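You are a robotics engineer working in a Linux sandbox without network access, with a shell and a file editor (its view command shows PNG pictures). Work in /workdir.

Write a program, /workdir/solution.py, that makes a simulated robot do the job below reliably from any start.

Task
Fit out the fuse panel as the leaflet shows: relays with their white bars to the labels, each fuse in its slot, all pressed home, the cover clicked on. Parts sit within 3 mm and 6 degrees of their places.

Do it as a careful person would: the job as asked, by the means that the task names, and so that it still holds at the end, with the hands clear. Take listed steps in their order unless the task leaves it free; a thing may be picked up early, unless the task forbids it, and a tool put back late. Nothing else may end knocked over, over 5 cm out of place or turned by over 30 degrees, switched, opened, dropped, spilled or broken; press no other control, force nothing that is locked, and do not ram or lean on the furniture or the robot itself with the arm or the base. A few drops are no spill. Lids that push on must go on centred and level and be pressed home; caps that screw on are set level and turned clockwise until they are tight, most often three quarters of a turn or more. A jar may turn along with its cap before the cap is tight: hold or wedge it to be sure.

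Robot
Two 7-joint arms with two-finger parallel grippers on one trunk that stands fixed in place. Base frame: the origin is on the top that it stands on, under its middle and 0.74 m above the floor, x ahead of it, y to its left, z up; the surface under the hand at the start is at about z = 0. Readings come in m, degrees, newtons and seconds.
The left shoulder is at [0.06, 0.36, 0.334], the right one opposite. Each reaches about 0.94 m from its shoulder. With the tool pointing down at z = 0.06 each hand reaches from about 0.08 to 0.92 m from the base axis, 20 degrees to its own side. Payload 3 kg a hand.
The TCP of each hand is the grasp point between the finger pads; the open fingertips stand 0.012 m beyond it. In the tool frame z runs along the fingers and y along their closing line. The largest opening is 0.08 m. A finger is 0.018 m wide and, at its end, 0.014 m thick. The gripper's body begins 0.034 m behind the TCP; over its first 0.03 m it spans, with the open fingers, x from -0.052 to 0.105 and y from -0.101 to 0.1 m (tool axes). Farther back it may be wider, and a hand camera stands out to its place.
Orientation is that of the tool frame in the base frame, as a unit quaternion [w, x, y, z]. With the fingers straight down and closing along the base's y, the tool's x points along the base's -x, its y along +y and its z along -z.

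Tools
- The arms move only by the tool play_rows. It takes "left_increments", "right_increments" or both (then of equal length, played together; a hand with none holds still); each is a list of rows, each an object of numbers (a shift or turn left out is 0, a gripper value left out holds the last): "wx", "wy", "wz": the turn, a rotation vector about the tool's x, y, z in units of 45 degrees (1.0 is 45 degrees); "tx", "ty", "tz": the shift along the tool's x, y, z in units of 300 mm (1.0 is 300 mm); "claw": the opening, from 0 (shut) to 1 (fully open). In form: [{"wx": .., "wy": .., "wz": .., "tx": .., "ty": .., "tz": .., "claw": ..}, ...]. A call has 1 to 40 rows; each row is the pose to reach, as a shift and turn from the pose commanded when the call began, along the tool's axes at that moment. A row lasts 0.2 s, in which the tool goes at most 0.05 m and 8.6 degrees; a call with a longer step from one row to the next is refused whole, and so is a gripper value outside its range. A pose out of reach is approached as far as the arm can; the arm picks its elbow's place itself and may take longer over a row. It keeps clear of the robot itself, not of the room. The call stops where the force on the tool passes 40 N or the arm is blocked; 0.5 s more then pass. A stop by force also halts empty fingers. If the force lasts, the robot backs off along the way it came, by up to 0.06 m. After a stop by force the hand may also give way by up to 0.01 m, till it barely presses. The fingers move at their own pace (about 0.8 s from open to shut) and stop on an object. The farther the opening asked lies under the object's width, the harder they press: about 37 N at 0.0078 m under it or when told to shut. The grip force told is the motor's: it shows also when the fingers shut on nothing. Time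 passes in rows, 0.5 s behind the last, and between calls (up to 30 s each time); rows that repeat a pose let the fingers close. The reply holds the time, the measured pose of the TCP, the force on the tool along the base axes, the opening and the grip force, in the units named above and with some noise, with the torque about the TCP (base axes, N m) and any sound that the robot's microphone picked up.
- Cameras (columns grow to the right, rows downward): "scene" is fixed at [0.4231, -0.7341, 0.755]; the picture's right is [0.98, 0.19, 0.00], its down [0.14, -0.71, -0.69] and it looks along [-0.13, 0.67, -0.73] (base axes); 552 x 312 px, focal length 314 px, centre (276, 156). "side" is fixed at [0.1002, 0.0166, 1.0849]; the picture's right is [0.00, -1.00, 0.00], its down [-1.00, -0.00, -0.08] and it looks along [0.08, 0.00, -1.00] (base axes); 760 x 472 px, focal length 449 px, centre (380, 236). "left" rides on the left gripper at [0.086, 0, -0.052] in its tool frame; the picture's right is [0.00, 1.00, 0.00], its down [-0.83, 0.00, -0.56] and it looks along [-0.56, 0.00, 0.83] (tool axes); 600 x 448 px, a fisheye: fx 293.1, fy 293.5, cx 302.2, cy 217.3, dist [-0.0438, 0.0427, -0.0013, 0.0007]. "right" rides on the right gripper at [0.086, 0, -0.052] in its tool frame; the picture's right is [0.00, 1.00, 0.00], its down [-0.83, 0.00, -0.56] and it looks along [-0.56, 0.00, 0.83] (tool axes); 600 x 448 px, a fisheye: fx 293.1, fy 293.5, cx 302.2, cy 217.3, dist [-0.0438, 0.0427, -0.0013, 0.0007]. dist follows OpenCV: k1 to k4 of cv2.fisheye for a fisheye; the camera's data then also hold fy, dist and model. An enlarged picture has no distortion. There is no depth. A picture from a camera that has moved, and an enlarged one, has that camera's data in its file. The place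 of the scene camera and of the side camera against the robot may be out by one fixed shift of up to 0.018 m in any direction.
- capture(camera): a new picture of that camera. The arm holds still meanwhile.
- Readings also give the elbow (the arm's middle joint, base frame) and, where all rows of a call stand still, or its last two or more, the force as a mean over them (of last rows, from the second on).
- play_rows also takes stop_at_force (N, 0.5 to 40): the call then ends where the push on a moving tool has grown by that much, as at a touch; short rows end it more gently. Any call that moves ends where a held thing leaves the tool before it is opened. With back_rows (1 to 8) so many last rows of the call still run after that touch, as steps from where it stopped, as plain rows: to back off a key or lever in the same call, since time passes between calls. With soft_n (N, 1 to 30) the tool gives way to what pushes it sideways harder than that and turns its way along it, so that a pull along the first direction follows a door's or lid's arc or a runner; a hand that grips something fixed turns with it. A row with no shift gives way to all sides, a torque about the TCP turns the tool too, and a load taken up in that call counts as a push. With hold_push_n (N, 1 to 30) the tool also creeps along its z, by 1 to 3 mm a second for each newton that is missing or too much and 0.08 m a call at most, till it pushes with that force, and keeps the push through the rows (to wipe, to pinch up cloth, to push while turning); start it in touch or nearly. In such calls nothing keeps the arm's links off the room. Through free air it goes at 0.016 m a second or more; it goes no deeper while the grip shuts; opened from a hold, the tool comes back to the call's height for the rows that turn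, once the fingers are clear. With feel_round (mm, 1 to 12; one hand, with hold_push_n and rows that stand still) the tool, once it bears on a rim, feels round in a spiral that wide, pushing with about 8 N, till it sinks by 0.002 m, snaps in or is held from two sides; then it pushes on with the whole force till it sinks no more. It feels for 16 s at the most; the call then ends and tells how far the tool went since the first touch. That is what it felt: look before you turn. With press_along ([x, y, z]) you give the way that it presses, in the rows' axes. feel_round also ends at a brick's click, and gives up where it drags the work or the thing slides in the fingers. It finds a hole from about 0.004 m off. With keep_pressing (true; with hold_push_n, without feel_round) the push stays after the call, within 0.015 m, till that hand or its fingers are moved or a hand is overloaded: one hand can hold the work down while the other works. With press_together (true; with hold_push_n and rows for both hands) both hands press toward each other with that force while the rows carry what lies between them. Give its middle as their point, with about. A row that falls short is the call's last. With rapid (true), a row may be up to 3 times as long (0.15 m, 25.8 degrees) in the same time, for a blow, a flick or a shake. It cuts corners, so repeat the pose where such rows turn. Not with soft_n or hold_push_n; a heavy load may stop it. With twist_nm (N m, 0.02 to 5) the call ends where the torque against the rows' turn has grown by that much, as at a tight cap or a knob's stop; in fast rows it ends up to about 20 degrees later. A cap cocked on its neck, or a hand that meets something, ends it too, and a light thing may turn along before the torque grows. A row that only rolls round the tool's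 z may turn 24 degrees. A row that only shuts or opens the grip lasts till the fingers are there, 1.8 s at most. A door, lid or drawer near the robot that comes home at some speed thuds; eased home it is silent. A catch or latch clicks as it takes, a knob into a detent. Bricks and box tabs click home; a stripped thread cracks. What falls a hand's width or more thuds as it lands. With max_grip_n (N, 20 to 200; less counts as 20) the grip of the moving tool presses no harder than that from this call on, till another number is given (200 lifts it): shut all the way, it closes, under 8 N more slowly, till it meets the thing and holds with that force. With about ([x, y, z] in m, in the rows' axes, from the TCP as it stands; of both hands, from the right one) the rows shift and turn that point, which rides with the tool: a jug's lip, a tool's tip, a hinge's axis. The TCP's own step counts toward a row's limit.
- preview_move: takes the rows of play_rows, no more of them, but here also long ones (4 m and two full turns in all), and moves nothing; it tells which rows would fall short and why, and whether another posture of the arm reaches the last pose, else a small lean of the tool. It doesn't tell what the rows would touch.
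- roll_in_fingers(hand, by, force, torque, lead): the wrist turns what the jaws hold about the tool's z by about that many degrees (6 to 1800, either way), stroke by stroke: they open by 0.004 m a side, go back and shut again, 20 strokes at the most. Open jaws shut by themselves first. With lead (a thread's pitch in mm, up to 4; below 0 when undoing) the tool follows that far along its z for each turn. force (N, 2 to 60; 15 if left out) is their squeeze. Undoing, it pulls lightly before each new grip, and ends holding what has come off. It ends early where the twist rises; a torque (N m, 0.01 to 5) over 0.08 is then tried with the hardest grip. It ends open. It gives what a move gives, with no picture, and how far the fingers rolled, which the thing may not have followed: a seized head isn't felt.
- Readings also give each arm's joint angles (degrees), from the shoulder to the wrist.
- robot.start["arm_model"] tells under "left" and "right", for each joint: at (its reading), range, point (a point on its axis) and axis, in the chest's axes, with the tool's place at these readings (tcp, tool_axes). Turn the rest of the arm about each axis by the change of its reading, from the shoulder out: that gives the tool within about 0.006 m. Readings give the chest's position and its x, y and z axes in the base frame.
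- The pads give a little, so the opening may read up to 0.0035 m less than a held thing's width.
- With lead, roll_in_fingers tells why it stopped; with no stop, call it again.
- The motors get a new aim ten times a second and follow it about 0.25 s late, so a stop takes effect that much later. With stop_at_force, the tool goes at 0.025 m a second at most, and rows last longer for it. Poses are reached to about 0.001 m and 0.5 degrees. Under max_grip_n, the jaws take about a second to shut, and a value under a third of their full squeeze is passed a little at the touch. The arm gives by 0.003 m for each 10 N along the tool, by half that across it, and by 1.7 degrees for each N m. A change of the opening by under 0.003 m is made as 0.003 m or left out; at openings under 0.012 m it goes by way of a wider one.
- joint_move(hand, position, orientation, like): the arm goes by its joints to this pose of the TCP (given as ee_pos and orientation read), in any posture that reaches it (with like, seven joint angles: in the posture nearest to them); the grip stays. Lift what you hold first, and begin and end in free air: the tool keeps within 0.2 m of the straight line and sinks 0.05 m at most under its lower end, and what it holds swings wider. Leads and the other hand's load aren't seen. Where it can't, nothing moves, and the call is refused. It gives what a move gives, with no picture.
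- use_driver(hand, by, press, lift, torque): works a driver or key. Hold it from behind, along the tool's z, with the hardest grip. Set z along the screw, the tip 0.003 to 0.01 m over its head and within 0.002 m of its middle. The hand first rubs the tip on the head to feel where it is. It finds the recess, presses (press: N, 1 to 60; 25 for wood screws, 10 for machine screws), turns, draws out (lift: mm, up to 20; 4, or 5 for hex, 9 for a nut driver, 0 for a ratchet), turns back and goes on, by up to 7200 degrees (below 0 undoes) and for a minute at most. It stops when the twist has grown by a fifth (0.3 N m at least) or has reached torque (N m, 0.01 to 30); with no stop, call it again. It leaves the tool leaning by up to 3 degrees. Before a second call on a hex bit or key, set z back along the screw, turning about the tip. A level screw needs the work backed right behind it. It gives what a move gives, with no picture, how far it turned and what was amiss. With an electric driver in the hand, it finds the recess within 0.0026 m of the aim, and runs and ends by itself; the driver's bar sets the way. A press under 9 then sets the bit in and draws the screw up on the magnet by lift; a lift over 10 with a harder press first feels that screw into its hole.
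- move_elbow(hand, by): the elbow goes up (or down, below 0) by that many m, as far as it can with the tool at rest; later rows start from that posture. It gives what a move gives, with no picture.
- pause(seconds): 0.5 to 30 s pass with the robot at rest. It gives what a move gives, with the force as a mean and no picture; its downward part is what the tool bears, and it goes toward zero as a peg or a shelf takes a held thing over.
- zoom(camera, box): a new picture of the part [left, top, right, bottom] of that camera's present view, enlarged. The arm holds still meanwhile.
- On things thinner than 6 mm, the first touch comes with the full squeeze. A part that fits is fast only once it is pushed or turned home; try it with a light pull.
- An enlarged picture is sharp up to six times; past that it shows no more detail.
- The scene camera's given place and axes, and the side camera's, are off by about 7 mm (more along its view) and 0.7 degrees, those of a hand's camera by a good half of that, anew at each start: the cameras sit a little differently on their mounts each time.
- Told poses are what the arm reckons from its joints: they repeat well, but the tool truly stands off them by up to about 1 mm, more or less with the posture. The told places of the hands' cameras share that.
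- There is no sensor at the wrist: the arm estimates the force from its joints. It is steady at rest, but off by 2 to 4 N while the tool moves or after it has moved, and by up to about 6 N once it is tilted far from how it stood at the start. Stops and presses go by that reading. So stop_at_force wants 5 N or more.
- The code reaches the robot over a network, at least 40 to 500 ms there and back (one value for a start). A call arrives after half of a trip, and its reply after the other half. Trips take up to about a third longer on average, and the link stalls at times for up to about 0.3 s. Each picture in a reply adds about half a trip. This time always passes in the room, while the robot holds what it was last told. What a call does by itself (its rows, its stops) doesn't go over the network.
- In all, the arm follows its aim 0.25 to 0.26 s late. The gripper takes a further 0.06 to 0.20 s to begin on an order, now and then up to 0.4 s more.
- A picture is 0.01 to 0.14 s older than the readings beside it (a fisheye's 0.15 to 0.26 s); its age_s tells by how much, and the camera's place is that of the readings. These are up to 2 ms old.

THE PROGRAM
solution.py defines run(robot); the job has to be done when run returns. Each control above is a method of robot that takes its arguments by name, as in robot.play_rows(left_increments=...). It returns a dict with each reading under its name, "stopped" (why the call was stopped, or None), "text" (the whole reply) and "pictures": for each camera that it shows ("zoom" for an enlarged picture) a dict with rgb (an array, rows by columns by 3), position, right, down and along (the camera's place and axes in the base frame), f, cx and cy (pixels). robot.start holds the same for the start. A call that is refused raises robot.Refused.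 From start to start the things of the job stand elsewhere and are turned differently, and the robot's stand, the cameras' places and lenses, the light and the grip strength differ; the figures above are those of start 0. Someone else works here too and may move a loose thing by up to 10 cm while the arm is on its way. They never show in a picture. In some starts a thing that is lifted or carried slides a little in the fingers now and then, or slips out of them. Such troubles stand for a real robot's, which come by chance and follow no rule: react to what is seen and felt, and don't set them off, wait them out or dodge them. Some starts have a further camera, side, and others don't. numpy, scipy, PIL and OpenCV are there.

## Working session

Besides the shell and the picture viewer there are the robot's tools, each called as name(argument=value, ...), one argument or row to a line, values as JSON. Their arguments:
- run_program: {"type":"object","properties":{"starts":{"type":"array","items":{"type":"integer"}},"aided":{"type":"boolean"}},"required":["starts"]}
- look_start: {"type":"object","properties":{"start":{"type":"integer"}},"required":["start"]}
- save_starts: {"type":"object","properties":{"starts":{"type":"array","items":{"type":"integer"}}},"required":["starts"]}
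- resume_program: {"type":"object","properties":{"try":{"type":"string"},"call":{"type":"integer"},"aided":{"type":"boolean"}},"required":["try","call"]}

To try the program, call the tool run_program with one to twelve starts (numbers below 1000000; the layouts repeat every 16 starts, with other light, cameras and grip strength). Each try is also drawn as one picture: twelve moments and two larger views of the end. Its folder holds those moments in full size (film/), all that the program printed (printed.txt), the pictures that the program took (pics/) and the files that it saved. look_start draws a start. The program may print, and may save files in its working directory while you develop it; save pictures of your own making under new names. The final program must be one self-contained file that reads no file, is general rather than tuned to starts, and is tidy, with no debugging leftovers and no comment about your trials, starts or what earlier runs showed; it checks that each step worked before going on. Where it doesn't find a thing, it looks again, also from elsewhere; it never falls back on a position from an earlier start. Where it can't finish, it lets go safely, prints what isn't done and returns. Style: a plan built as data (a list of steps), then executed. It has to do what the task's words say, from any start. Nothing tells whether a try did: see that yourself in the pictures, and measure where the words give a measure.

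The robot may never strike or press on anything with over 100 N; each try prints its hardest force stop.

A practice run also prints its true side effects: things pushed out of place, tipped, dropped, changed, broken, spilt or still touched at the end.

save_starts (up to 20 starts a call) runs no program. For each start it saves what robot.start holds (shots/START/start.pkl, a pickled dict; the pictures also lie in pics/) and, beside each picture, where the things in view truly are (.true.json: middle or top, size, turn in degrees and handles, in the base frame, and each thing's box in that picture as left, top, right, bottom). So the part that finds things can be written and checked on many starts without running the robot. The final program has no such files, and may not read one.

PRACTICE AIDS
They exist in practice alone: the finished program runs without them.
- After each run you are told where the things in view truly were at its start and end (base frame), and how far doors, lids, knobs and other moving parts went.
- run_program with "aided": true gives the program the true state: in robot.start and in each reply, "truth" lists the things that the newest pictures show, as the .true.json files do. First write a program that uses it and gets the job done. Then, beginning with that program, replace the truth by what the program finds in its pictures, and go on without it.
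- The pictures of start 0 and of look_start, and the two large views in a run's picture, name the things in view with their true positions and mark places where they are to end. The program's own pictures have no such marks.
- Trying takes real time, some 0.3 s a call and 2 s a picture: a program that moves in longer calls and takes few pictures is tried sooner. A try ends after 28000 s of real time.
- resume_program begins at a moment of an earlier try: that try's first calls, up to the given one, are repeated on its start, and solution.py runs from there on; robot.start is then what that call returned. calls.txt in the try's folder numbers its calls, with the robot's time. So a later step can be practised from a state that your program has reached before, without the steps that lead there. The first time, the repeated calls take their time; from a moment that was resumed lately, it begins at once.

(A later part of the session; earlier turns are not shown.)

```bash
cd /workdir; cat src/50_scene.py
```

```text
# ---------------------------------------------------------------- finding the things

OVERVIEWS = [[(0.36, y) for y in (0.40, 0.13, -0.40, -0.13)],
             [(0.25, 0.27), (0.42, 0.0), (0.42, 0.45), (0.25, -0.27), (0.42, -0.5)],
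             [(0.42, 0.27), (0.22, 0.1), (0.42, -0.27), (0.22, -0.1)]]
LEVEL = [5 * MM, 5 * MM, MM, 0.2, 0.2, 3]
OUTLOOKS = [(180, 34), (180, 12), (90, 15), (-90, 15), (0, 20), (135, 25), (-135, 25), (45, 20), (-45, 20),
            (0, 2), (35, 2), (-35, 2)]


class Scene:
    """What is known of the things on the table, and the looking that keeps it up to date."""

    def __init__(self, robot):
        self.rig = Rig(robot, self.boxes)
        self.panel = self.holder = self.cover = None
        self.surroundings, self.clutter = UNSEEN_ROOM, []
        self.loose, self.seated = [], []
        self.survey_views, self.false_spots, self.lost_at = [], [], None
        self.overviews_taken = 0

    def boxes(self, without=None):
        boxes = ROBOT_POST + ARM_FEET + self.surroundings + self.clutter
        for T, own in ((self.panel, PANEL_BOXES), (self.holder, HOLDER.boxes), (self.cover, COVER_BOXES)):
            boxes = boxes + (placed(T, own) if T is not None and own is not without else [])
        return boxes + [b for part in self.loose + self.seated if part is not without for b in part.boxes()]

    def blockers(self, view, without=None):
        return grown(view.hand_boxes, 1.5 * MM) + grown(self.boxes(without), -0.5 * MM)

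    def overviews(self):
        """Whole pictures from above, each time from other places."""
        views = []
        for x, y in OVERVIEWS[self.overviews_taken % len(OVERVIEWS)]:
            hand = "left" if y >= 0 else "right"
            self.rig.park(OTHER[hand])
            try:
                self.rig.travel(hand, [looking_at(np.array([x, y, 0]), 180, 34, 0.43)])
            except Trouble as trouble:
                print("No overview from here:", trouble)
                continue
            views.append(self.rig.look(hand))
        self.overviews_taken += 1
        if not views:
            raise Trouble("no overview could be taken")
        return views

    def sees(self, hand, target, radius):
        """Whether the hand's camera has a steep and open view of the place."""
        camera = self.rig.camera(hand)
        way = camera.eye - target
        if not 0.15 < norm(way) < 0.55 or way[2] < 0.82 * norm(way):
            return False
        around = target + grid(0.7 * radius, 0.7 * radius)
        other = self.rig.balls(OTHER[hand], self.rig.joints(OTHER[hand])[None])[0]
        blockers = self.rig.hand_boxes() + [(shift(*ball[:3]), np.full(3, ball[3])) for ball in other[UPPER_ARM:PALM]]
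        return camera.shows(camera.pixels(around), 12).all() and not hidden(blockers, camera.eye, around).any()

    def outlooks(self, target, radius):
        """Bring a camera to bear on a place, from ever other sides; gives the hand each time."""
        hands = sorted(HANDS, key=lambda hand: -SIDE[hand] * target[1])
        yield from [hand for hand in hands if self.sees(hand, target, radius)][:1]
        for yaw, tilt in OUTLOOKS:
            pose = looking_at(target, yaw, tilt, 0.36)
            for hand in hands:
                if norm(self.rig.camera(hand).eye - (pose @ CAMERA_MOUNT)[:3, 3]) < 0.08:
                    break
                if self.rig.effort(hand, [pose]) < 1.3:
                    try:
                        self.rig.travel(hand, [pose])
                    except Trouble:
                        continue
                    if self.sees(hand, target, radius / 4):
                        yield hand
                    break

    def close_ups(self, target, radius, most):
        """Enlarged pictures of a place, one after another, from different sides."""
        return (self.rig.look(hand, target, radius) for hand in itertools.islice(self.outlooks(target, radius), most))

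    # ---- the large things

    def find_the_panel(self, views):
        guesses = [raised(T, PANEL_TOP) @ turn("z", yaw) for T in grey_rectangles(views) for yaw in (90, -90)]
        light = mosaic(views, PANEL_TOP)[..., 0]

        def label_contrast(T):
            lines = apply(T, [[(x, y, 0) for y in np.linspace(-0.08, 0.08, 30)] for x in (-0.046, -0.02)])
            values = sample(light, (lines[..., 1::-1] - CHART[0, 0, ::-1]) / CELL)
            return np.median(values[0] - values[1])

        for T in sorted(guesses, key=lambda T: abs(label_contrast(T @ turn("z", 180))) - label_contrast(T))[:3]:
            for view in self.close_ups(T[:3, 3], 0.13, 2):
                share, pose = find_panel(view, PANEL, T, 18 * MM, view.hand_boxes)
                DEBUG("find_panel", view, (share, T[:3, 3]), PANEL, pose, view.hand_boxes)
                if share > 0.8:
                    return pose
        raise Trouble("the panel was not found")

    def calibrate(self, panel):
        """Look at the panel from all round with each hand, and work out how the cameras sit and see colours."""
        seen = []
        for hand in HANDS:
            tints = []
            self.rig.park(OTHER[hand])
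            for yaws in ((180, 150, -150), (90, 120), (0, 45), (-90, -120)):
                poses = (looking_at(panel[:3, 3], yaw * SIDE[hand], tilt, 0.25) for yaw in yaws for tilt in (5, 30))
                pose = next((pose for pose in poses if self.rig.effort(hand, [pose]) < 1.3), None)
                if pose is None:
                    continue
                try:
                    self.rig.travel(hand, [pose])
                except Trouble:
                    continue
                view = self.rig.look(hand, panel[:3, 3], 0.115)
                share, found = find_panel(view, PANEL, panel, 20 * MM, view.hand_boxes)
                if share > 0.8:
                    seen.append((hand, view.told, inv(view.camera) @ found))
                    tints.append(tint_of(view, found))
            if len(tints) < 2:
                raise Trouble(f"the {hand} camera has too few views of the panel")
            self.rig.tint[hand] = np.median(tints, 0)
            DEBUG("tint", None, (hand, *tints))

        def unpack(v):
            level = shift(v[0], v[1], PANEL_TOP) @ turn("z", np.degrees(v[2]))
            return level, dict(zip(HANDS, v[3:15].reshape(2, 6))), dict(zip(HANDS, v[15:].reshape(2, 3)))

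        def misses(v):
            level, fixes, offsets = unpack(v)
            views = [untwist(inv(shift(*offsets[h]) @ level) @ told @ twist(fixes[h]) @ found)
                     for h, told, found in seen]
            return np.r_[np.ravel(views / np.repeat([0.5 * MM, 0.003], 3)),
                         v[3:15] / np.tile(np.repeat([5 * MM, 0.008], 3), 2), v[15:] / (0.7 * MM)]

        guess = np.r_[panel[:2, 3], np.radians(heading(panel[:3, 0])), np.zeros(18)]
        self.panel, fixes, _ = unpack(least_squares(misses, guess, loss="soft_l1", x_scale=MM).x)
        self.rig.camera_fix = {hand: twist(fixes[hand]) for hand in HANDS}

    def find_the_holder(self, views):
        for T in wooden_rectangles(views):
            for view in self.close_ups(T[:3, 3], 0.14, 3):
                poses = [T @ turn("z", yaw + more) for yaw in range(0, 360, 90) for more in np.arange(-6, 6.1, 1.5)]
                share, pose = match(view, HOLDER, poses, grid(16 * MM, 2 * MM), LEVEL, view.hand_boxes)
                DEBUG("holder", view, (share, untwist(inv(T) @ pose)), HOLDER, pose, view.hand_boxes)
                if share > 0.6:
                    self.holder = levelled(pose, HOLDER_TOP)
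                    return
        if self.holder is None:
            raise Trouble("the holder was not found")

    def cover_near(self, view, T):
        """The cover's pose if it is seen near T; it may also rest on something, or lean on it."""
        blockers = grown(view.hand_boxes, MM)
        poses = [spun(T, yaw) for yaw in np.arange(-6, 6.1, 1.5)]
        fits = [match(view, COVER, poses, grid(16 * MM, 2 * MM), LEVEL, blockers)]
        if fits[0][0] < 0.8:
            poses = [spun(pose, yaw) for pose in [T] + tipped(T, (8, 16, 24)) for yaw in range(-12, 13, 4)]
            fits.append(match_aloft(view, COVER, poses, 0.04, blockers, 5))
            for doubt, angle in ((16 * MM, 4), (6 * MM, 1.5)):
                pose = fits[-1][1]
                fits.append(match_aloft(view, COVER, [pose] + tipped(pose, [angle]), doubt, blockers, 5))
        share, pose = best_of(fits)
        DEBUG("cover", view, ([f[0] for f in fits], pose[:3, 3], untwist(inv(T) @ pose)), COVER, pose, blockers)
        return pose if share > 0.65 else None

    def find_the_cover(self, guesses):
        for T in guesses:
            for view in self.close_ups(T[:3, 3], 0.16, 3):
                self.cover = self.cover_near(view, T)
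                if self.cover is not None:
                    return True
        return False

    def search_for_the_cover(self, views):
        guesses = [raised(T, self.level_at(T[:3, 3]) + COVER_TOP) for T in grey_rectangles(views)]
        if not self.find_the_cover(sorted(guesses, key=lambda T: norm(T[:2, 3] - self.panel[:2, 3]) < 0.06)[:4]):
            raise Trouble("the cover was not found")

    def locate_the_cover(self):
        """Find the cover if its place isn't known: first round where it was left or lost, then all over the table."""
        if self.cover is None:
            level = self.level_at(self.lost_at[:3, 3]) + COVER_TOP
            if not self.find_the_cover([levelled(self.lost_at, min(level, self.lost_at[2, 3]))]):
                self.search_for_the_cover(self.overviews())

    def survey(self):
        """Find the panel, calibrate the cameras on it, and find the other large things."""
        self.survey_views += self.overviews()
        views = self.survey_views
        if self.panel is None:
            self.calibrate(self.find_the_panel(views))
        for view in views:
            view.camera = view.told @ self.rig.camera_fix[view.hand]
        self.find_the_holder(views)
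        self.search_for_the_cover(views)
        self.surroundings = (placed(shift(*self.panel[:2, 3]), ROOM_ROUND_PANEL) + leaflet_boxes(views)
                             + tray_boxes(views))
        self.clutter = clutter_boxes(oddness(views, self.boxes()))

    # ---- the parts

    def tops(self):
        """The boxes on which a part may lie, other than the table."""
        things = ((self.holder, HOLDER.boxes), (self.panel, PANEL_BOXES), (self.cover, COVER_BOXES))
        return [placed(T, boxes)[0] for T, boxes in things if T is not None]

    def level_at(self, place):
        """The height of what a part would lie on at this place."""
        return max([middle[2, 3] + half[2] for middle, half in self.tops()
                    if distance_to([(middle, half)], np.r_[place[:2], middle[2, 3]]) < 0], default=0.0)

    def identify(self, view, place, kinds, reach):
        """The part that lies within reach of this place, if one is seen: on its side, else anyhow, else leaning."""
        level = self.level_at(place)
        blockers = near(self.blockers(view), np.r_[place[:2], level], 0.06) + view.hand_boxes

        def resting(kind, place, rests, reach):
            poses = [kind.resting(place, level, turn("z", yaw) @ rest) for rest in rests for yaw in range(0, 360, 6)]
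            return (*match(view, kind.shape, poses, grid(reach, MM), None, blockers), kind)

        def leaning(kind, T):
            T = shift(*(view.eye - T[:3, 3]) / norm(view.eye - T[:3, 3]) * 12 * MM) @ T
            poses = [spun(pose, yaw) for pose in [T] + tipped(T, (15, 30, 45)) for yaw in (-12, 0, 12)]
            _, T = match_aloft(view, kind.shape, poses, 16 * MM, blockers, 6)
            share, T = match_aloft(view, kind.shape, [T] + tipped(T, (5, 10)), 6 * MM, blockers, 6)
            sunk, to_eye = max(-apply(T, kind.corners)[:, 2].min(), 0), view.eye - T[:3, 3]
            return share - 0.12, shift(*to_eye * sunk / to_eye[2]) @ T, kind

        fits = [resting(kind, place, kind.rests[:1], reach) for kind in kinds]
        if best_of(fits)[0] < 0.78:
            fits += [resting(kind, place, kind.rests[1:], reach) for kind in kinds]
        if 0.28 < best_of(fits)[0] < 0.78:
            _, pose, kind = best_of(fits)
            fits.append(resting(kind, pose[:3, 3], kind.rests, 6 * MM))
        if 0.28 < best_of(fits)[0] < 0.7:
            fits += [leaning(kind, pose) for _, pose, kind in sorted(fits, key=lambda fit: -fit[0])[:3]]
        share, pose, kind = best_of(fits)
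        in_sight, in_all = (len(kind.shape.outline(view, pose, boxes)[0]) for boxes in (blockers, ()))
        DEBUG("identify", view, ([(round(f[0], 2), f[2].name[0]) for f in fits], pose[:3, 3].round(3).tolist(), in_sight, in_all, colour_of(view, kind, pose, blockers)), kind, pose, blockers)
        if share < 0.55 or in_sight < 0.45 * in_all:
            return None
        return Part(kind, pose, colour_of(view, kind, pose, blockers))

    def examine(self, place, kinds):
        """Look closely at a place, from other sides too while it isn't clear, and list the part that lies there."""
        middle = np.r_[place[:2], self.level_at(place) + 8 * MM]
        for k, view in enumerate(self.close_ups(middle, 0.048, 4)):
            part = self.identify(view, place, kinds, 17 * MM)
            if part is None and (k or not hidden(self.boxes(), view.eye, middle + grid(0.02, 0.02)).any()):
                break
            if part is not None and part.colour is not None:
                if all(norm(part.pose[:3, 3] - other.pose[:3, 3]) > 12 * MM for other in self.loose + self.seated):
                    self.loose.append(part)
                    return
                break
        self.false_spots.append(place[:2])

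    def forget(self, part):
        """Strike a part off the list, so that it is looked for anew."""
        self.loose.remove(part)
        self.lost_at = part.pose

    def stock(self):
        return Counter((part.kind, part.colour) for part in self.loose + self.seated)

    def missing(self):
        return list(WANTED - self.stock())

    def likely_places(self, views):
        """The odd spots in these pictures, the likeliest for a missing part first."""
        spots = [(merit - 0.25 * (top is not None), place) for top in [None] + self.tops()
                 for merit, place in odd_spots(oddness(views, self.boxes(), top))]
        if self.lost_at is not None:
            spots += [(0.15, place[:2]) for place in self.lost_at[:3, 3] + grid(0.03, 0.03)]

        def doubt(spot):
            merit, place = spot
            if self.lost_at is None:
                astray = max(0, abs(place[1] - self.holder[1, 3] + 0.1) - 0.4)
            else:
                astray = min(norm(place - self.lost_at[:2, 3]), 0.4)
            return 2 * astray + 0.4 * sum(norm(place - other) < 0.02 for other in self.false_spots) - merit

        return [place for _, place in sorted(spots, key=doubt)
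                if distance_to(self.surroundings[:len(ROOM_ROUND_PANEL)], np.r_[place, 0.01]) > 0.02]

    def find_parts(self, views, spare):
        """Examine odd spots until all the parts are listed, but at most `spare` more than parts are missing."""
        surplus = self.stock() - WANTED
        self.loose = [part for part in self.loose if (part.kind, part.colour) not in surplus]
        places, count = self.likely_places(views), sum((WANTED - self.stock()).values())
        for place in sorted(places[:count], key=lambda place: place[1]) + places[count:count + spare]:
            kinds = [kind for kind in (FUSE, RELAY) if any(kind is wanted for wanted, _ in self.missing())]
            if kinds and all(distance_to(part.boxes(), np.r_[place, part.pose[2, 3]]) > 5 * MM for part in self.loose):
                self.examine(place, kinds)

    def find_all_parts(self):
        """Look for the parts that are missing: first round where one was lost, then all over the table."""
        self.locate_the_cover()
        if self.missing() and self.lost_at is not None:
            for hand in itertools.islice(self.outlooks(np.r_[self.lost_at[:2, 3], 0.02], 0.1), 2):
                self.find_parts([self.rig.look(hand)], 1)
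                if not self.missing():
                    break
        if self.missing():
            views = self.overviews()
            self.find_the_holder(views)
            self.find_parts(views, 10)
        if self.missing():
            raise Trouble("not found: " + ", ".join(f"a {colour} {kind.name}" for kind, colour in self.missing()))
        self.lost_at = None

    # ---- close looks from where a hand is

    def look_again(self, hand, part):
        """Bring a resting part's pose up to date; tells whether it was seen where it should be."""
        view = self.rig.look(hand, apply(part.pose, [0, 0, -5 * MM]), 0.036)
        blockers = self.blockers(view, part)
        share, pose = match(view, part.kind.shape, [spun(part.pose, yaw) for yaw in range(-9, 10, 3)],
                            grid(6 * MM, 0.6 * MM), None, blockers)
        DEBUG("hover", view, (share, untwist(inv(part.pose) @ pose)), part.kind, pose, blockers)
        if share < 0.5 or colour_of(view, part.kind, pose, blockers) not in (None, part.colour):
            return False
        part.pose = spun(shift(*(pose - part.pose)[:2, 3]) @ part.pose, heading((pose @ inv(part.pose))[:3, 0]))
        return True

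    def in_hand(self, view, shape, held, rolls, step):
        """The share of edges found and a held thing's pose; it may have slid on the pads and turned between them."""
        blockers = grown(view.hand_boxes, 0.5 * MM)

        def fit(held, rolls, pitches, doubt):
            poses = [view.tool @ spun(held, pitch * step, "y") @ roll for pitch in pitches for roll in rolls]
            share, pose = match_aloft(view, shape, poses, doubt, blockers)
            held = inv(view.tool) @ pose
            return share * (distance_to(placed(held, shape.boxes), np.array([0, 0, 4 * MM])) < 9 * MM), held

        fits = [fit(held, rolls[:1], range(-2, 3), 4 * MM)]
        for middle, enough in ((0, 0.8), (-12, 0.75), (12, 0.75), (-24, 0.6), (24, 0.6)):
            if best_of(fits)[0] < enough:
                _, rough = fit(held, rolls, middle + 1.7 * np.arange(-3, 4), 12 * MM)
                fits.append(fit(rough, rolls, range(-2, 3), 4 * MM))
        DEBUG("in_hand", view, ([f[0] for f in fits], untwist(inv(held) @ best_of(fits)[1])), shape, view.tool @ best_of(fits)[1], blockers)
        return best_of(fits)

    def part_in_hand(self, hand, kind, held):
        """A held part's pose in the tool frame."""
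        view = self.rig.look(hand, apply(self.rig.pose(hand) @ held, [0, 0, -6 * MM]), 0.034)
        share, held = self.in_hand(view, kind.shape, held, kind.rolls if abs(held[2, 2]) < 0.7 else kind.rolls[:1], 3)
        if share < 0.55:
            raise Trouble(f"the {kind.name} can't be made out in the {hand} hand")
        return held

    def part_on_offer(self, hand, kind, pose):
        """The pose of the part that the other hand holds out, and by how much it is rolled against `pose`."""
        view = self.rig.look(hand, apply(pose, [0, 0, -3 * MM]), 0.032)
        blockers = grown(view.hand_boxes, MM)
        fits = [(*match_aloft(view, kind.shape, [pose @ roll], 6 * MM, blockers), roll) for roll in kind.rolls]
        share, found, roll = best_of(fits)
        DEBUG("taker", view, ([f[0] for f in fits], untwist(inv(pose @ roll) @ found)), kind, found, blockers)
        if share < 0.6:
            raise Trouble(f"the {hand} hand can't make out the {kind.name}")
        return found, roll

    def slot_seen(self, hand, slot, carried):
        """A slot's pose as this hand's camera has it, looking past the carried boxes."""
        view = self.rig.look(hand, (self.panel @ slot)[:3, 3], 0.062)
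        parts = [part.boxes()[0] for part in self.seated + self.loose]
        blockers = grown(view.hand_boxes + placed(view.tool, carried) + parts, 1.5 * MM)
        share, panel = find_panel(view, PANEL, self.panel, 4 * MM, blockers)
        DEBUG("panel", view, (share, untwist(inv(self.panel @ slot) @ panel @ slot)), PANEL, panel, blockers)
        if share < 0.6:
            raise Trouble("the slot can't be made out")
        return panel @ slot

    def height_in_slot(self, view, kind, slot):
        """How far a part stands above its seat in this slot; None if no such part is seen there."""
        seat = self.panel @ slot @ kind.seat
        blockers = [b for b in self.blockers(view) if norm(b[0][:3, 3] - seat[:3, 3]) > 0.02]
        poses = [raised(seat, height) for height in np.arange(-2, 12) * MM]
        share, pose = match(view, kind.shape, poses, grid(2 * MM, 0.5 * MM), [MM, MM, 3 * MM, 1, 1, 1], blockers)
        DEBUG("in_slot", view, (share, untwist(inv(seat) @ pose)), kind, pose, blockers)
        return pose[2, 3] - seat[2, 3] if share > 0.6 else None

    def cover_over_panel(self, hand, held):
        """The held cover's pose in the tool frame, and the panel's pose as seen through it."""
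        view = self.rig.look(hand)
        share, held = self.in_hand(view, COVER, held, [np.eye(4)], 1.5)
        if share < 0.55:
            raise Trouble("the cover can't be made out in the hand")
        blockers = grown(view.hand_boxes + placed(view.tool @ held, [HANDLE]), MM)
        share, panel = find_panel(view, FULL_PANEL, self.panel, 4 * MM, blockers)
        DEBUG("cover_panel", view, (share, untwist(inv(self.panel) @ panel)), FULL_PANEL, panel, blockers)
        return held, panel if share > 0.45 else self.panel
```

```bash
cd /workdir; cat src/35_things.py src/37_chart.py
```

```text
# ---------------------------------------------------------------- the things of the job

PANEL_TOP = 33 * MM
FUSE_SLOTS = [shift(-22 * MM, (80.5 - 23 * k) * MM) for k in range(8)]
RELAY_SLOTS = [shift(31 * MM, (60 - 60 * k) * MM) for k in range(3)]


def flat(x, y, T=np.eye(4)):
    return box(x, y, (0, 0), T)


LABELS = ([(flat((-19.1, -15.9), (-14.1, 14.1), slot @ shift(z=0.5 * MM)), 1) for slot in RELAY_SLOTS]
          + [(flat((-54, -38), (-92, 92), shift(z=0.6 * MM)), 1)])
PANEL = Shape([], (
    [(flat((x - 4.85, x + 4.55), (-1.2, 1.2), slot), -1) for slot in FUSE_SLOTS for x in (-8.1, 8.1)]
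    + [(flat((x - 4, x + 3.7), (y - 1.2, y + 1.2), slot), -1) for slot in RELAY_SLOTS
       for x, y in ((-8.4, 0), (0, 8.4), (0, -8.4))]
    + [(flat((6.7, 9.05), (-3.85, 3.85), slot), -1) for slot in RELAY_SLOTS] + LABELS), 4 * MM)


def rod(a, b, radius, z):
    """A box round a level rod from a to b (mm)."""
    way = np.subtract(b, a)
    return box((0, norm(way)), (-radius, radius), z, shift(*np.multiply(a, MM)) @ turn("z", heading(way)))


CABLE = [(58, -55), (100, -57), (120, -72), (139, -100), (148, -150)]
PANEL_BOXES = ([box((-56, 56), (-98, 98), (-8, 0)), box((-60, 60), (-102, 102), (-33, -8)),
                box((-11, 11), (-126, 126), (-33, -28)), box((-7, 7), (-122, 122), (-33, -23)),
                box((132, 170), (-183, -148), (-33, -5)), box((170, 186), (-176, -156), (-33, -25))]
               + [rod(a, b, 10, (-33, -11)) for a, b in zip(CABLE, CABLE[1:])])
HOLDER_TOP = 18 * MM
HOLDER = Shape([(box((-93, 93), (-88, 88), (-18, 0)), 0.8 * MM)],
               [(flat((x - 12.5, x + 12.5), (y - 1.5, y + 1.5)), -1) for x in (-66, -4) for y in (-63, -21, 21, 63)]
               + [(flat((49.5, 74.5), (y - 10, y + 10)), -1) for y in (-60, 0, 60)], 4 * MM)
COVER_TOP, COVER_TRAVEL = 43 * MM, 8 * MM
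COVER_SEAT = shift(z=COVER_TOP - COVER_TRAVEL)
HANDLE = box((-32, 32), (-9, 9), (0, 15.5))
COVER = Shape([(box((-101.8, 101.8), (-59.8, 59.8), (-2.95, -2.75)), 0), (HANDLE, 1.5 * MM)], step=3 * MM)
COVER_BOXES = [box((-102, 102), (-60, 60), (-43, 0)), HANDLE]
TRAY_BOXES = [box((-66, 66), (-66, 66), (0, 38))]
LEAFLET_WIDTH, LEAFLET_LEAN = 415, 27
UNSEEN_ROOM = [box((0, 900), (-900, 900), (0, 130)), box((570, 900), (-900, 900), (0, 280)),
               box((690, 1200), (-1500, 1500), (0, 1200))]
ROOM_ROUND_PANEL = [box((415, 900), (-1500, 1500), (0, 1200)), box((220, 900), (-1500, -560), (0, 290)),
                    box((220, 900), (580, 1500), (0, 290))]


class Kind:
    """A fuse or a relay. Its frame is that of its slot, moved to the middle of its body.

    It fits its slot in any of its `turns`, is easily mistaken for its `rolls`, and may lie in any of its `rests`.
    """

    def __init__(self, name, body, radius, legs, marks, gap, turns, rolls, rests):
        self.name, self.half = name, np.array(body) * MM / 2
        self.seat = shift(z=self.half[2] + gap * MM)
        self.turns = [turn("z", degrees) for degrees in turns]
        self.rolls = [turn("z", degrees) for degrees in rolls]
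        self.rests = [turn("x", about_x) @ turn("z", about_z) for about_x, about_z in rests]
        self.body, self.radius, self.marks = box(*np.outer(body, [-0.5, 0.5])), radius * MM, marks
        self.legs = [box(*leg) for leg in legs]
        self.shape = Shape([(self.body, self.radius)] + [(leg, 0) for leg in self.legs], marks, 1.5 * MM)
        self.leg_room = box(*np.c_[np.min(legs, 0)[:, 0], np.max(legs, 0)[:, 1]])
        self.corners = np.vstack([corners(b) for b in self.shape.boxes])
        self.tips = np.array([0, 0, self.corners[:, 2].min()])
        self.travel = -apply(self.seat, self.tips)[2]

    def resting(self, place, level, R):
        """The pose, turned by R, in which it touches the level at that place."""
        return shift(*place[:2], level - apply(R, self.corners)[:, 2].min()) @ R

    def uprightness(self, T):
        """By how many degrees it is from lying on a side that it can be passed on from."""
        up = np.abs(T[2, :3])
        return np.degrees(np.arccos(min(1, up[1] if self is FUSE else up[:2].max())))


FUSE = Kind("fuse", (29, 9, 21), 0.85, [((x - 3.95, x + 3.95), (-0.4, 0.4), (-23, -10.5)) for x in (-8.15, 8.15)],
            marks=[], gap=0.3, turns=(0, 180), rolls=(0,), rests=[(-90, 0), (-90, 90), (180, 0)])
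RELAY = Kind("relay", (27.8, 27.8, 25.2), 0.6,
             [((x - 3.15, x + 3.15), (y - 0.4, y + 0.4), (-24, -12.6)) for x, y in ((-8.4, 0), (0, 8.4), (0, -8.4))]
             + [((7.6, 8.4), (-3.15, 3.15), (-24, -12.6))],
             marks=[(flat((-12.3, -8.3), (-11.9, 11.9), shift(z=12.7 * MM)), 1)], gap=1.1, turns=(0,),
             rolls=(0, 90, 180, 270), rests=[(-90, 0), (-90, 90), (-90, 180), (-90, 270), (180, 0), (0, 0)])

RELAY_COLOURS = ("grey", "grey", "brown")
FUSE_COLOURS = ("blue", "green", "yellow", "red", "orange", "yellow", "blue", "green")
# Each row is filled from its far end, so that no part is carried over its fitted neighbours.
FITTINGS = ([(RELAY, colour, slot) for colour, slot in zip(RELAY_COLOURS, RELAY_SLOTS)][::-1]
            + [(FUSE, colour, slot) for colour, slot in zip(FUSE_COLOURS, FUSE_SLOTS)][::-1])
WANTED = Counter((kind, colour) for kind, colour, _ in FITTINGS)
FULL_PANEL = Shape([(placed(slot @ kind.seat, [kind.body])[0], kind.radius) for kind, _, slot in FITTINGS],
                   LABELS + [(placed(slot @ kind.seat, [mark])[0], sign)
                             for kind, _, slot in FITTINGS for mark, sign in kind.marks], 3 * MM)


def find_panel(view, shape, T, doubt, blockers):
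    """The share of edges found and the panel's pose as this picture has it, within `doubt` (m) of T."""
    poses = [T @ turn("z", yaw) for yaw in np.linspace(-1, 1, 5) * doubt / (6 * MM)]
    return match_aloft(view, shape, poses, doubt, blockers)


def tint_of(view, panel):
    """The camera's colour cast, by the panel's grey top."""
    pixels = view.pixels(apply(panel, grid(0.09, 0.005) * [0.5, 1, 1]))
    rgb = np.median(sample(cv2.blur(view.rgb.astype(np.float32), (5, 5)), pixels[view.shows(pixels)]), 0)
    return rgb / rgb.mean()


HUES = {"red": (-20, 8), "orange": (14, 31), "yellow": (35, 72), "green": (95, 160), "blue": (200, 250)}


def colour_name(kind, rgb, tint, is_side):
    """The name of a face's colour, or None. Glare pales a face; a side mirrors the table and so looks warmer."""
    red, green, blue = rgb / tint
    if kind is RELAY:
        warmth, (cold, warm) = np.log((red + 6) / (blue + 6)), (0.5, 0.72) if is_side else (0.08, 0.17)
        return None if rgb.max() > 235 else "brown" if warmth > warm else "grey" if warmth < cold else None
    hue, saturation, _ = colorsys.rgb_to_hsv(red, green, blue)
    hue = (hue * 360 + 60) % 360 - 60
    return next((name for name, (low, high) in HUES.items() if low < hue < high and saturation > 0.45), None)


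def colour_of(view, kind, T, blockers):
    """A part's colour by its upper face, or by a side where glare hides it; None if no face tells."""
    blurred, to_eye = cv2.blur(view.rgb, (5, 5)), view.eye - T[:3, 3]
    for axis, sign in sorted(itertools.product(range(3), (1, -1)), key=lambda face: -face[1] * T[2, face[0]]):
        points = apply(T, np.roll(np.insert(grid(0.8, 0.4)[:, :2], 0, sign, 1), axis, 1) * kind.half)
        points = points[~hidden([*blockers, *placed(T, kind.legs)], view.eye, points)]
        if len(points) >= 8 and sign * T[:3, axis] @ to_eye > 0.25 * norm(to_eye):
            rgb = np.median(sample(blurred, view.pixels(points)), 0)
            name = colour_name(kind, rgb, view.tint, sign * T[2, axis] < 0.6)
            if name is not None:
                return name
    return None


class Part:
    """A fuse or a relay, and where it was last seen. A `pinched` fuse goes to its slot held by its flat faces."""

    def __init__(self, kind, pose, colour):
        self.kind, self.pose, self.colour = kind, pose, colour
        self.setbacks, self.drags, self.pinched, self.home = Counter(), 0, False, False

    def __str__(self):
        return f"the {self.colour} {self.kind.name}"

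    def boxes(self):
        return placed(self.pose, [self.kind.body, self.kind.leg_room])


# ---------------------------------------------------------------- charts of the table

CELL = 2 * MM
CHART = np.dstack(np.meshgrid(np.arange(-0.02, 0.70, CELL), np.arange(-0.80, 0.80, CELL), indexing="ij"))


def tones(rgb):
    """Lightness, warmth and greenness, as logarithms."""
    r, g, b = np.moveaxis(np.log(np.asarray(rgb, np.float32) + 6), -1, 0)
    return np.stack([(r + g + b) / 3, r - b, g - (r + b) / 2], -1)


def chart_of(view, z):
    """The picture laid on the level z: its tones against the table's, and how well each cell is seen."""
    points = np.dstack([CHART, np.full(CHART.shape[:2], z)])
    pixels = view.pixels(points)
    rgb = sample(cv2.GaussianBlur(view.rgb.astype(np.float32), (0, 0), 0.7), pixels)
    steepness = (view.eye[2] - z) / norm(points - view.eye)
    seen = view.shows(pixels) & (steepness > 0.55)
    seen[seen] = ~hidden(grown(view.hand_boxes, 3 * MM), view.eye, points[seen])
    chart = tones(rgb)
    return chart - np.median(chart[seen & (steepness > 0.7)], 0), seen * steepness ** 8


def mosaic(views, z):
    charts, weights = zip(*(chart_of(view, z) for view in views))
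    weights = np.array(weights)[..., None] ** 3
    return ((np.array(charts) * weights).sum(0) / (weights.sum(0) + 1e-12)).astype(np.float32)


def ramp(values, low, high):
    return np.clip((values - low) / (high - low), 0, 1).astype(np.float32)


def rectangles(marked, length, width, z, count=1):
    """The poses at which a rectangle covers the most marked cells and has the fewest round it."""
    marked = cv2.resize(marked, None, fx=0.5, fy=0.5, interpolation=cv2.INTER_AREA)
    steps = np.arange(-36, 37) * 2 * CELL
    around = np.stack(np.meshgrid(steps, steps, [0], indexing="ij"), -1)[:, :, 0]
    yaws, scores = np.arange(-90, 90, 3), []
    for yaw in yaws:
        out = (np.abs(around @ turn("z", yaw)[:3, :2]) - [length / 2, width / 2]).max(-1)
        inside = ramp(out, CELL, -CELL)
        band = ramp(out, 16 * MM, 14 * MM) - inside
        scores.append(cv2.filter2D(marked, -1, inside / inside.sum() - band / band.sum()))
    best, which, found = np.max(scores, 0), np.argmax(scores, 0), []
    places = CHART[::2, ::2] + CELL / 2
    for _ in range(count):
        cell = np.unravel_index(best.argmax(), best.shape)
        if best[cell] > 0.4:
            found.append(shift(*places[cell], z) @ turn("z", yaws[which[cell]]))
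        best[norm(places - places[cell]) < 0.9 * width] = 0
    return found


def grey_rectangles(views):
    """Where the panel and its cover may be."""
    _, warmth, green = np.moveaxis(mosaic(views, 0.033), -1, 0)
    found = rectangles(ramp(warmth, -0.1, -0.22) * ramp(green, 0.2, 0.1), 0.204, 0.12, 0, count=7)
    return [T for T in found if T[0, 3] < 0.57 and distance_to(ARM_FEET + ROBOT_POST, raised(T, 0.01)[:3, 3]) > 0.03]


def wooden_rectangles(views):
    light, warmth, _ = np.moveaxis(mosaic(views, HOLDER_TOP), -1, 0)
    return rectangles(ramp(light + 2 * warmth, 0.2, 0.42) * (warmth > -0.1), 0.186, 0.176, HOLDER_TOP)


def tray_boxes(views):
    trays = rectangles(ramp(mosaic(views, 0.02)[..., 2], 0.1, 0.2), 0.125, 0.125, 0)
    return [b for tray in trays for b in placed(tray, TRAY_BOXES)]


def leaflet_boxes(views):
    """A leaning box for each sheet of paper that stands at the far side of the table."""
    light, warmth, _ = np.moveaxis(mosaic(views, 0), -1, 0)
    paper = ndimage.binary_opening((warmth < -0.12) & (light > 0.3) & (CHART[..., 0] > 0.42), np.ones((3, 3)))
    labels, count = ndimage.label(paper)
    boxes = []
    for sheet in (labels == k + 1 for k in range(count)):
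        if sheet.any(0).sum() * CELL < 0.12:
            continue
        foot = CHART[sheet.argmax(0), np.arange(sheet.shape[1])][sheet.any(0)]
        slopes = np.tan(np.radians(np.arange(-25, 25, 0.25)))
        offsets = foot[:, 0] - np.outer(slopes, foot[:, 1])
        nearest = np.percentile(offsets, 15, axis=1)
        astray = np.abs(offsets - nearest[:, None] - MM)
        k = (astray < 2.5 * MM).sum(1).argmax()
        T = shift(nearest[k]) @ turn("z", -np.degrees(np.arctan(slopes[k])))
        along = foot[astray[k] < 7 * MM, 1] / MM / np.cos(np.arctan(slopes[k]))
        spare = 12 + np.clip(LEAFLET_WIDTH - np.ptp(along), 0, 100)
        boxes.append(box((0, 120), (along.min() - spare, along.max() + spare), (-10, 305), T @ turn("y", LEAFLET_LEAN)))
    return boxes


def oddness(views, known, top=None):
    """How unlike the bare table, or the bare top of a box, each cell looks, where no known box hides it."""
    level = 0 if top is None else corners(top)[:, 2].max()
    points = np.dstack([CHART, np.full(CHART.shape[:2], level + 8 * MM)])
    total, weight = 0, 1e-4
    for view in views:
        chart, seen = chart_of(view, level + 8 * MM)
        seen[seen > 0] *= ~hidden(grown(known, 3 * MM), view.eye, points[seen > 0])
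        if top is not None:
            seen *= distance_to([top], points - [0, 0, 12 * MM]) < -3 * MM
            chart = (chart - np.median(chart[seen > 0], 0)) * (seen > 0)[..., None] if seen.any() else chart
        shade = ndimage.zoom(ndimage.median_filter(chart[::8, ::8, 0], 9), 8, order=1)
        odd = np.maximum.reduce([ramp(np.abs(chart[..., 1]), 0.12, 0.3), ramp(np.abs(chart[..., 2]), 0.05, 0.12),
                                 ramp(chart[..., 0] - shade, 0.35, 0.6)])
        total, weight = total + odd * seen ** 2, weight + seen ** 2
    return (total / weight).astype(np.float32)


def large_blobs(odd):
    return ndimage.label(ndimage.binary_opening(odd > 0.5, np.ones((23, 23))))[0]


def clutter_boxes(odd):
    """Boxes round what is too large to be a part."""
    return [box(*(np.array([CHART[cells][0, 0], CHART[cells][-1, -1]]).T / MM), (0, 130))
            for cells in ndimage.find_objects(large_blobs(odd))]


def odd_spots(odd):
    """Spots of about a part's size, as (how much they stand out, place)."""
    merit = cv2.GaussianBlur(odd, (0, 0), 4) * (large_blobs(odd) == 0) - cv2.GaussianBlur(odd, (0, 0), 16)
    peaks = (merit == ndimage.maximum_filter(merit, 13)) & (merit > 0.2)
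    return list(zip(merit[peaks], CHART[peaks]))
```

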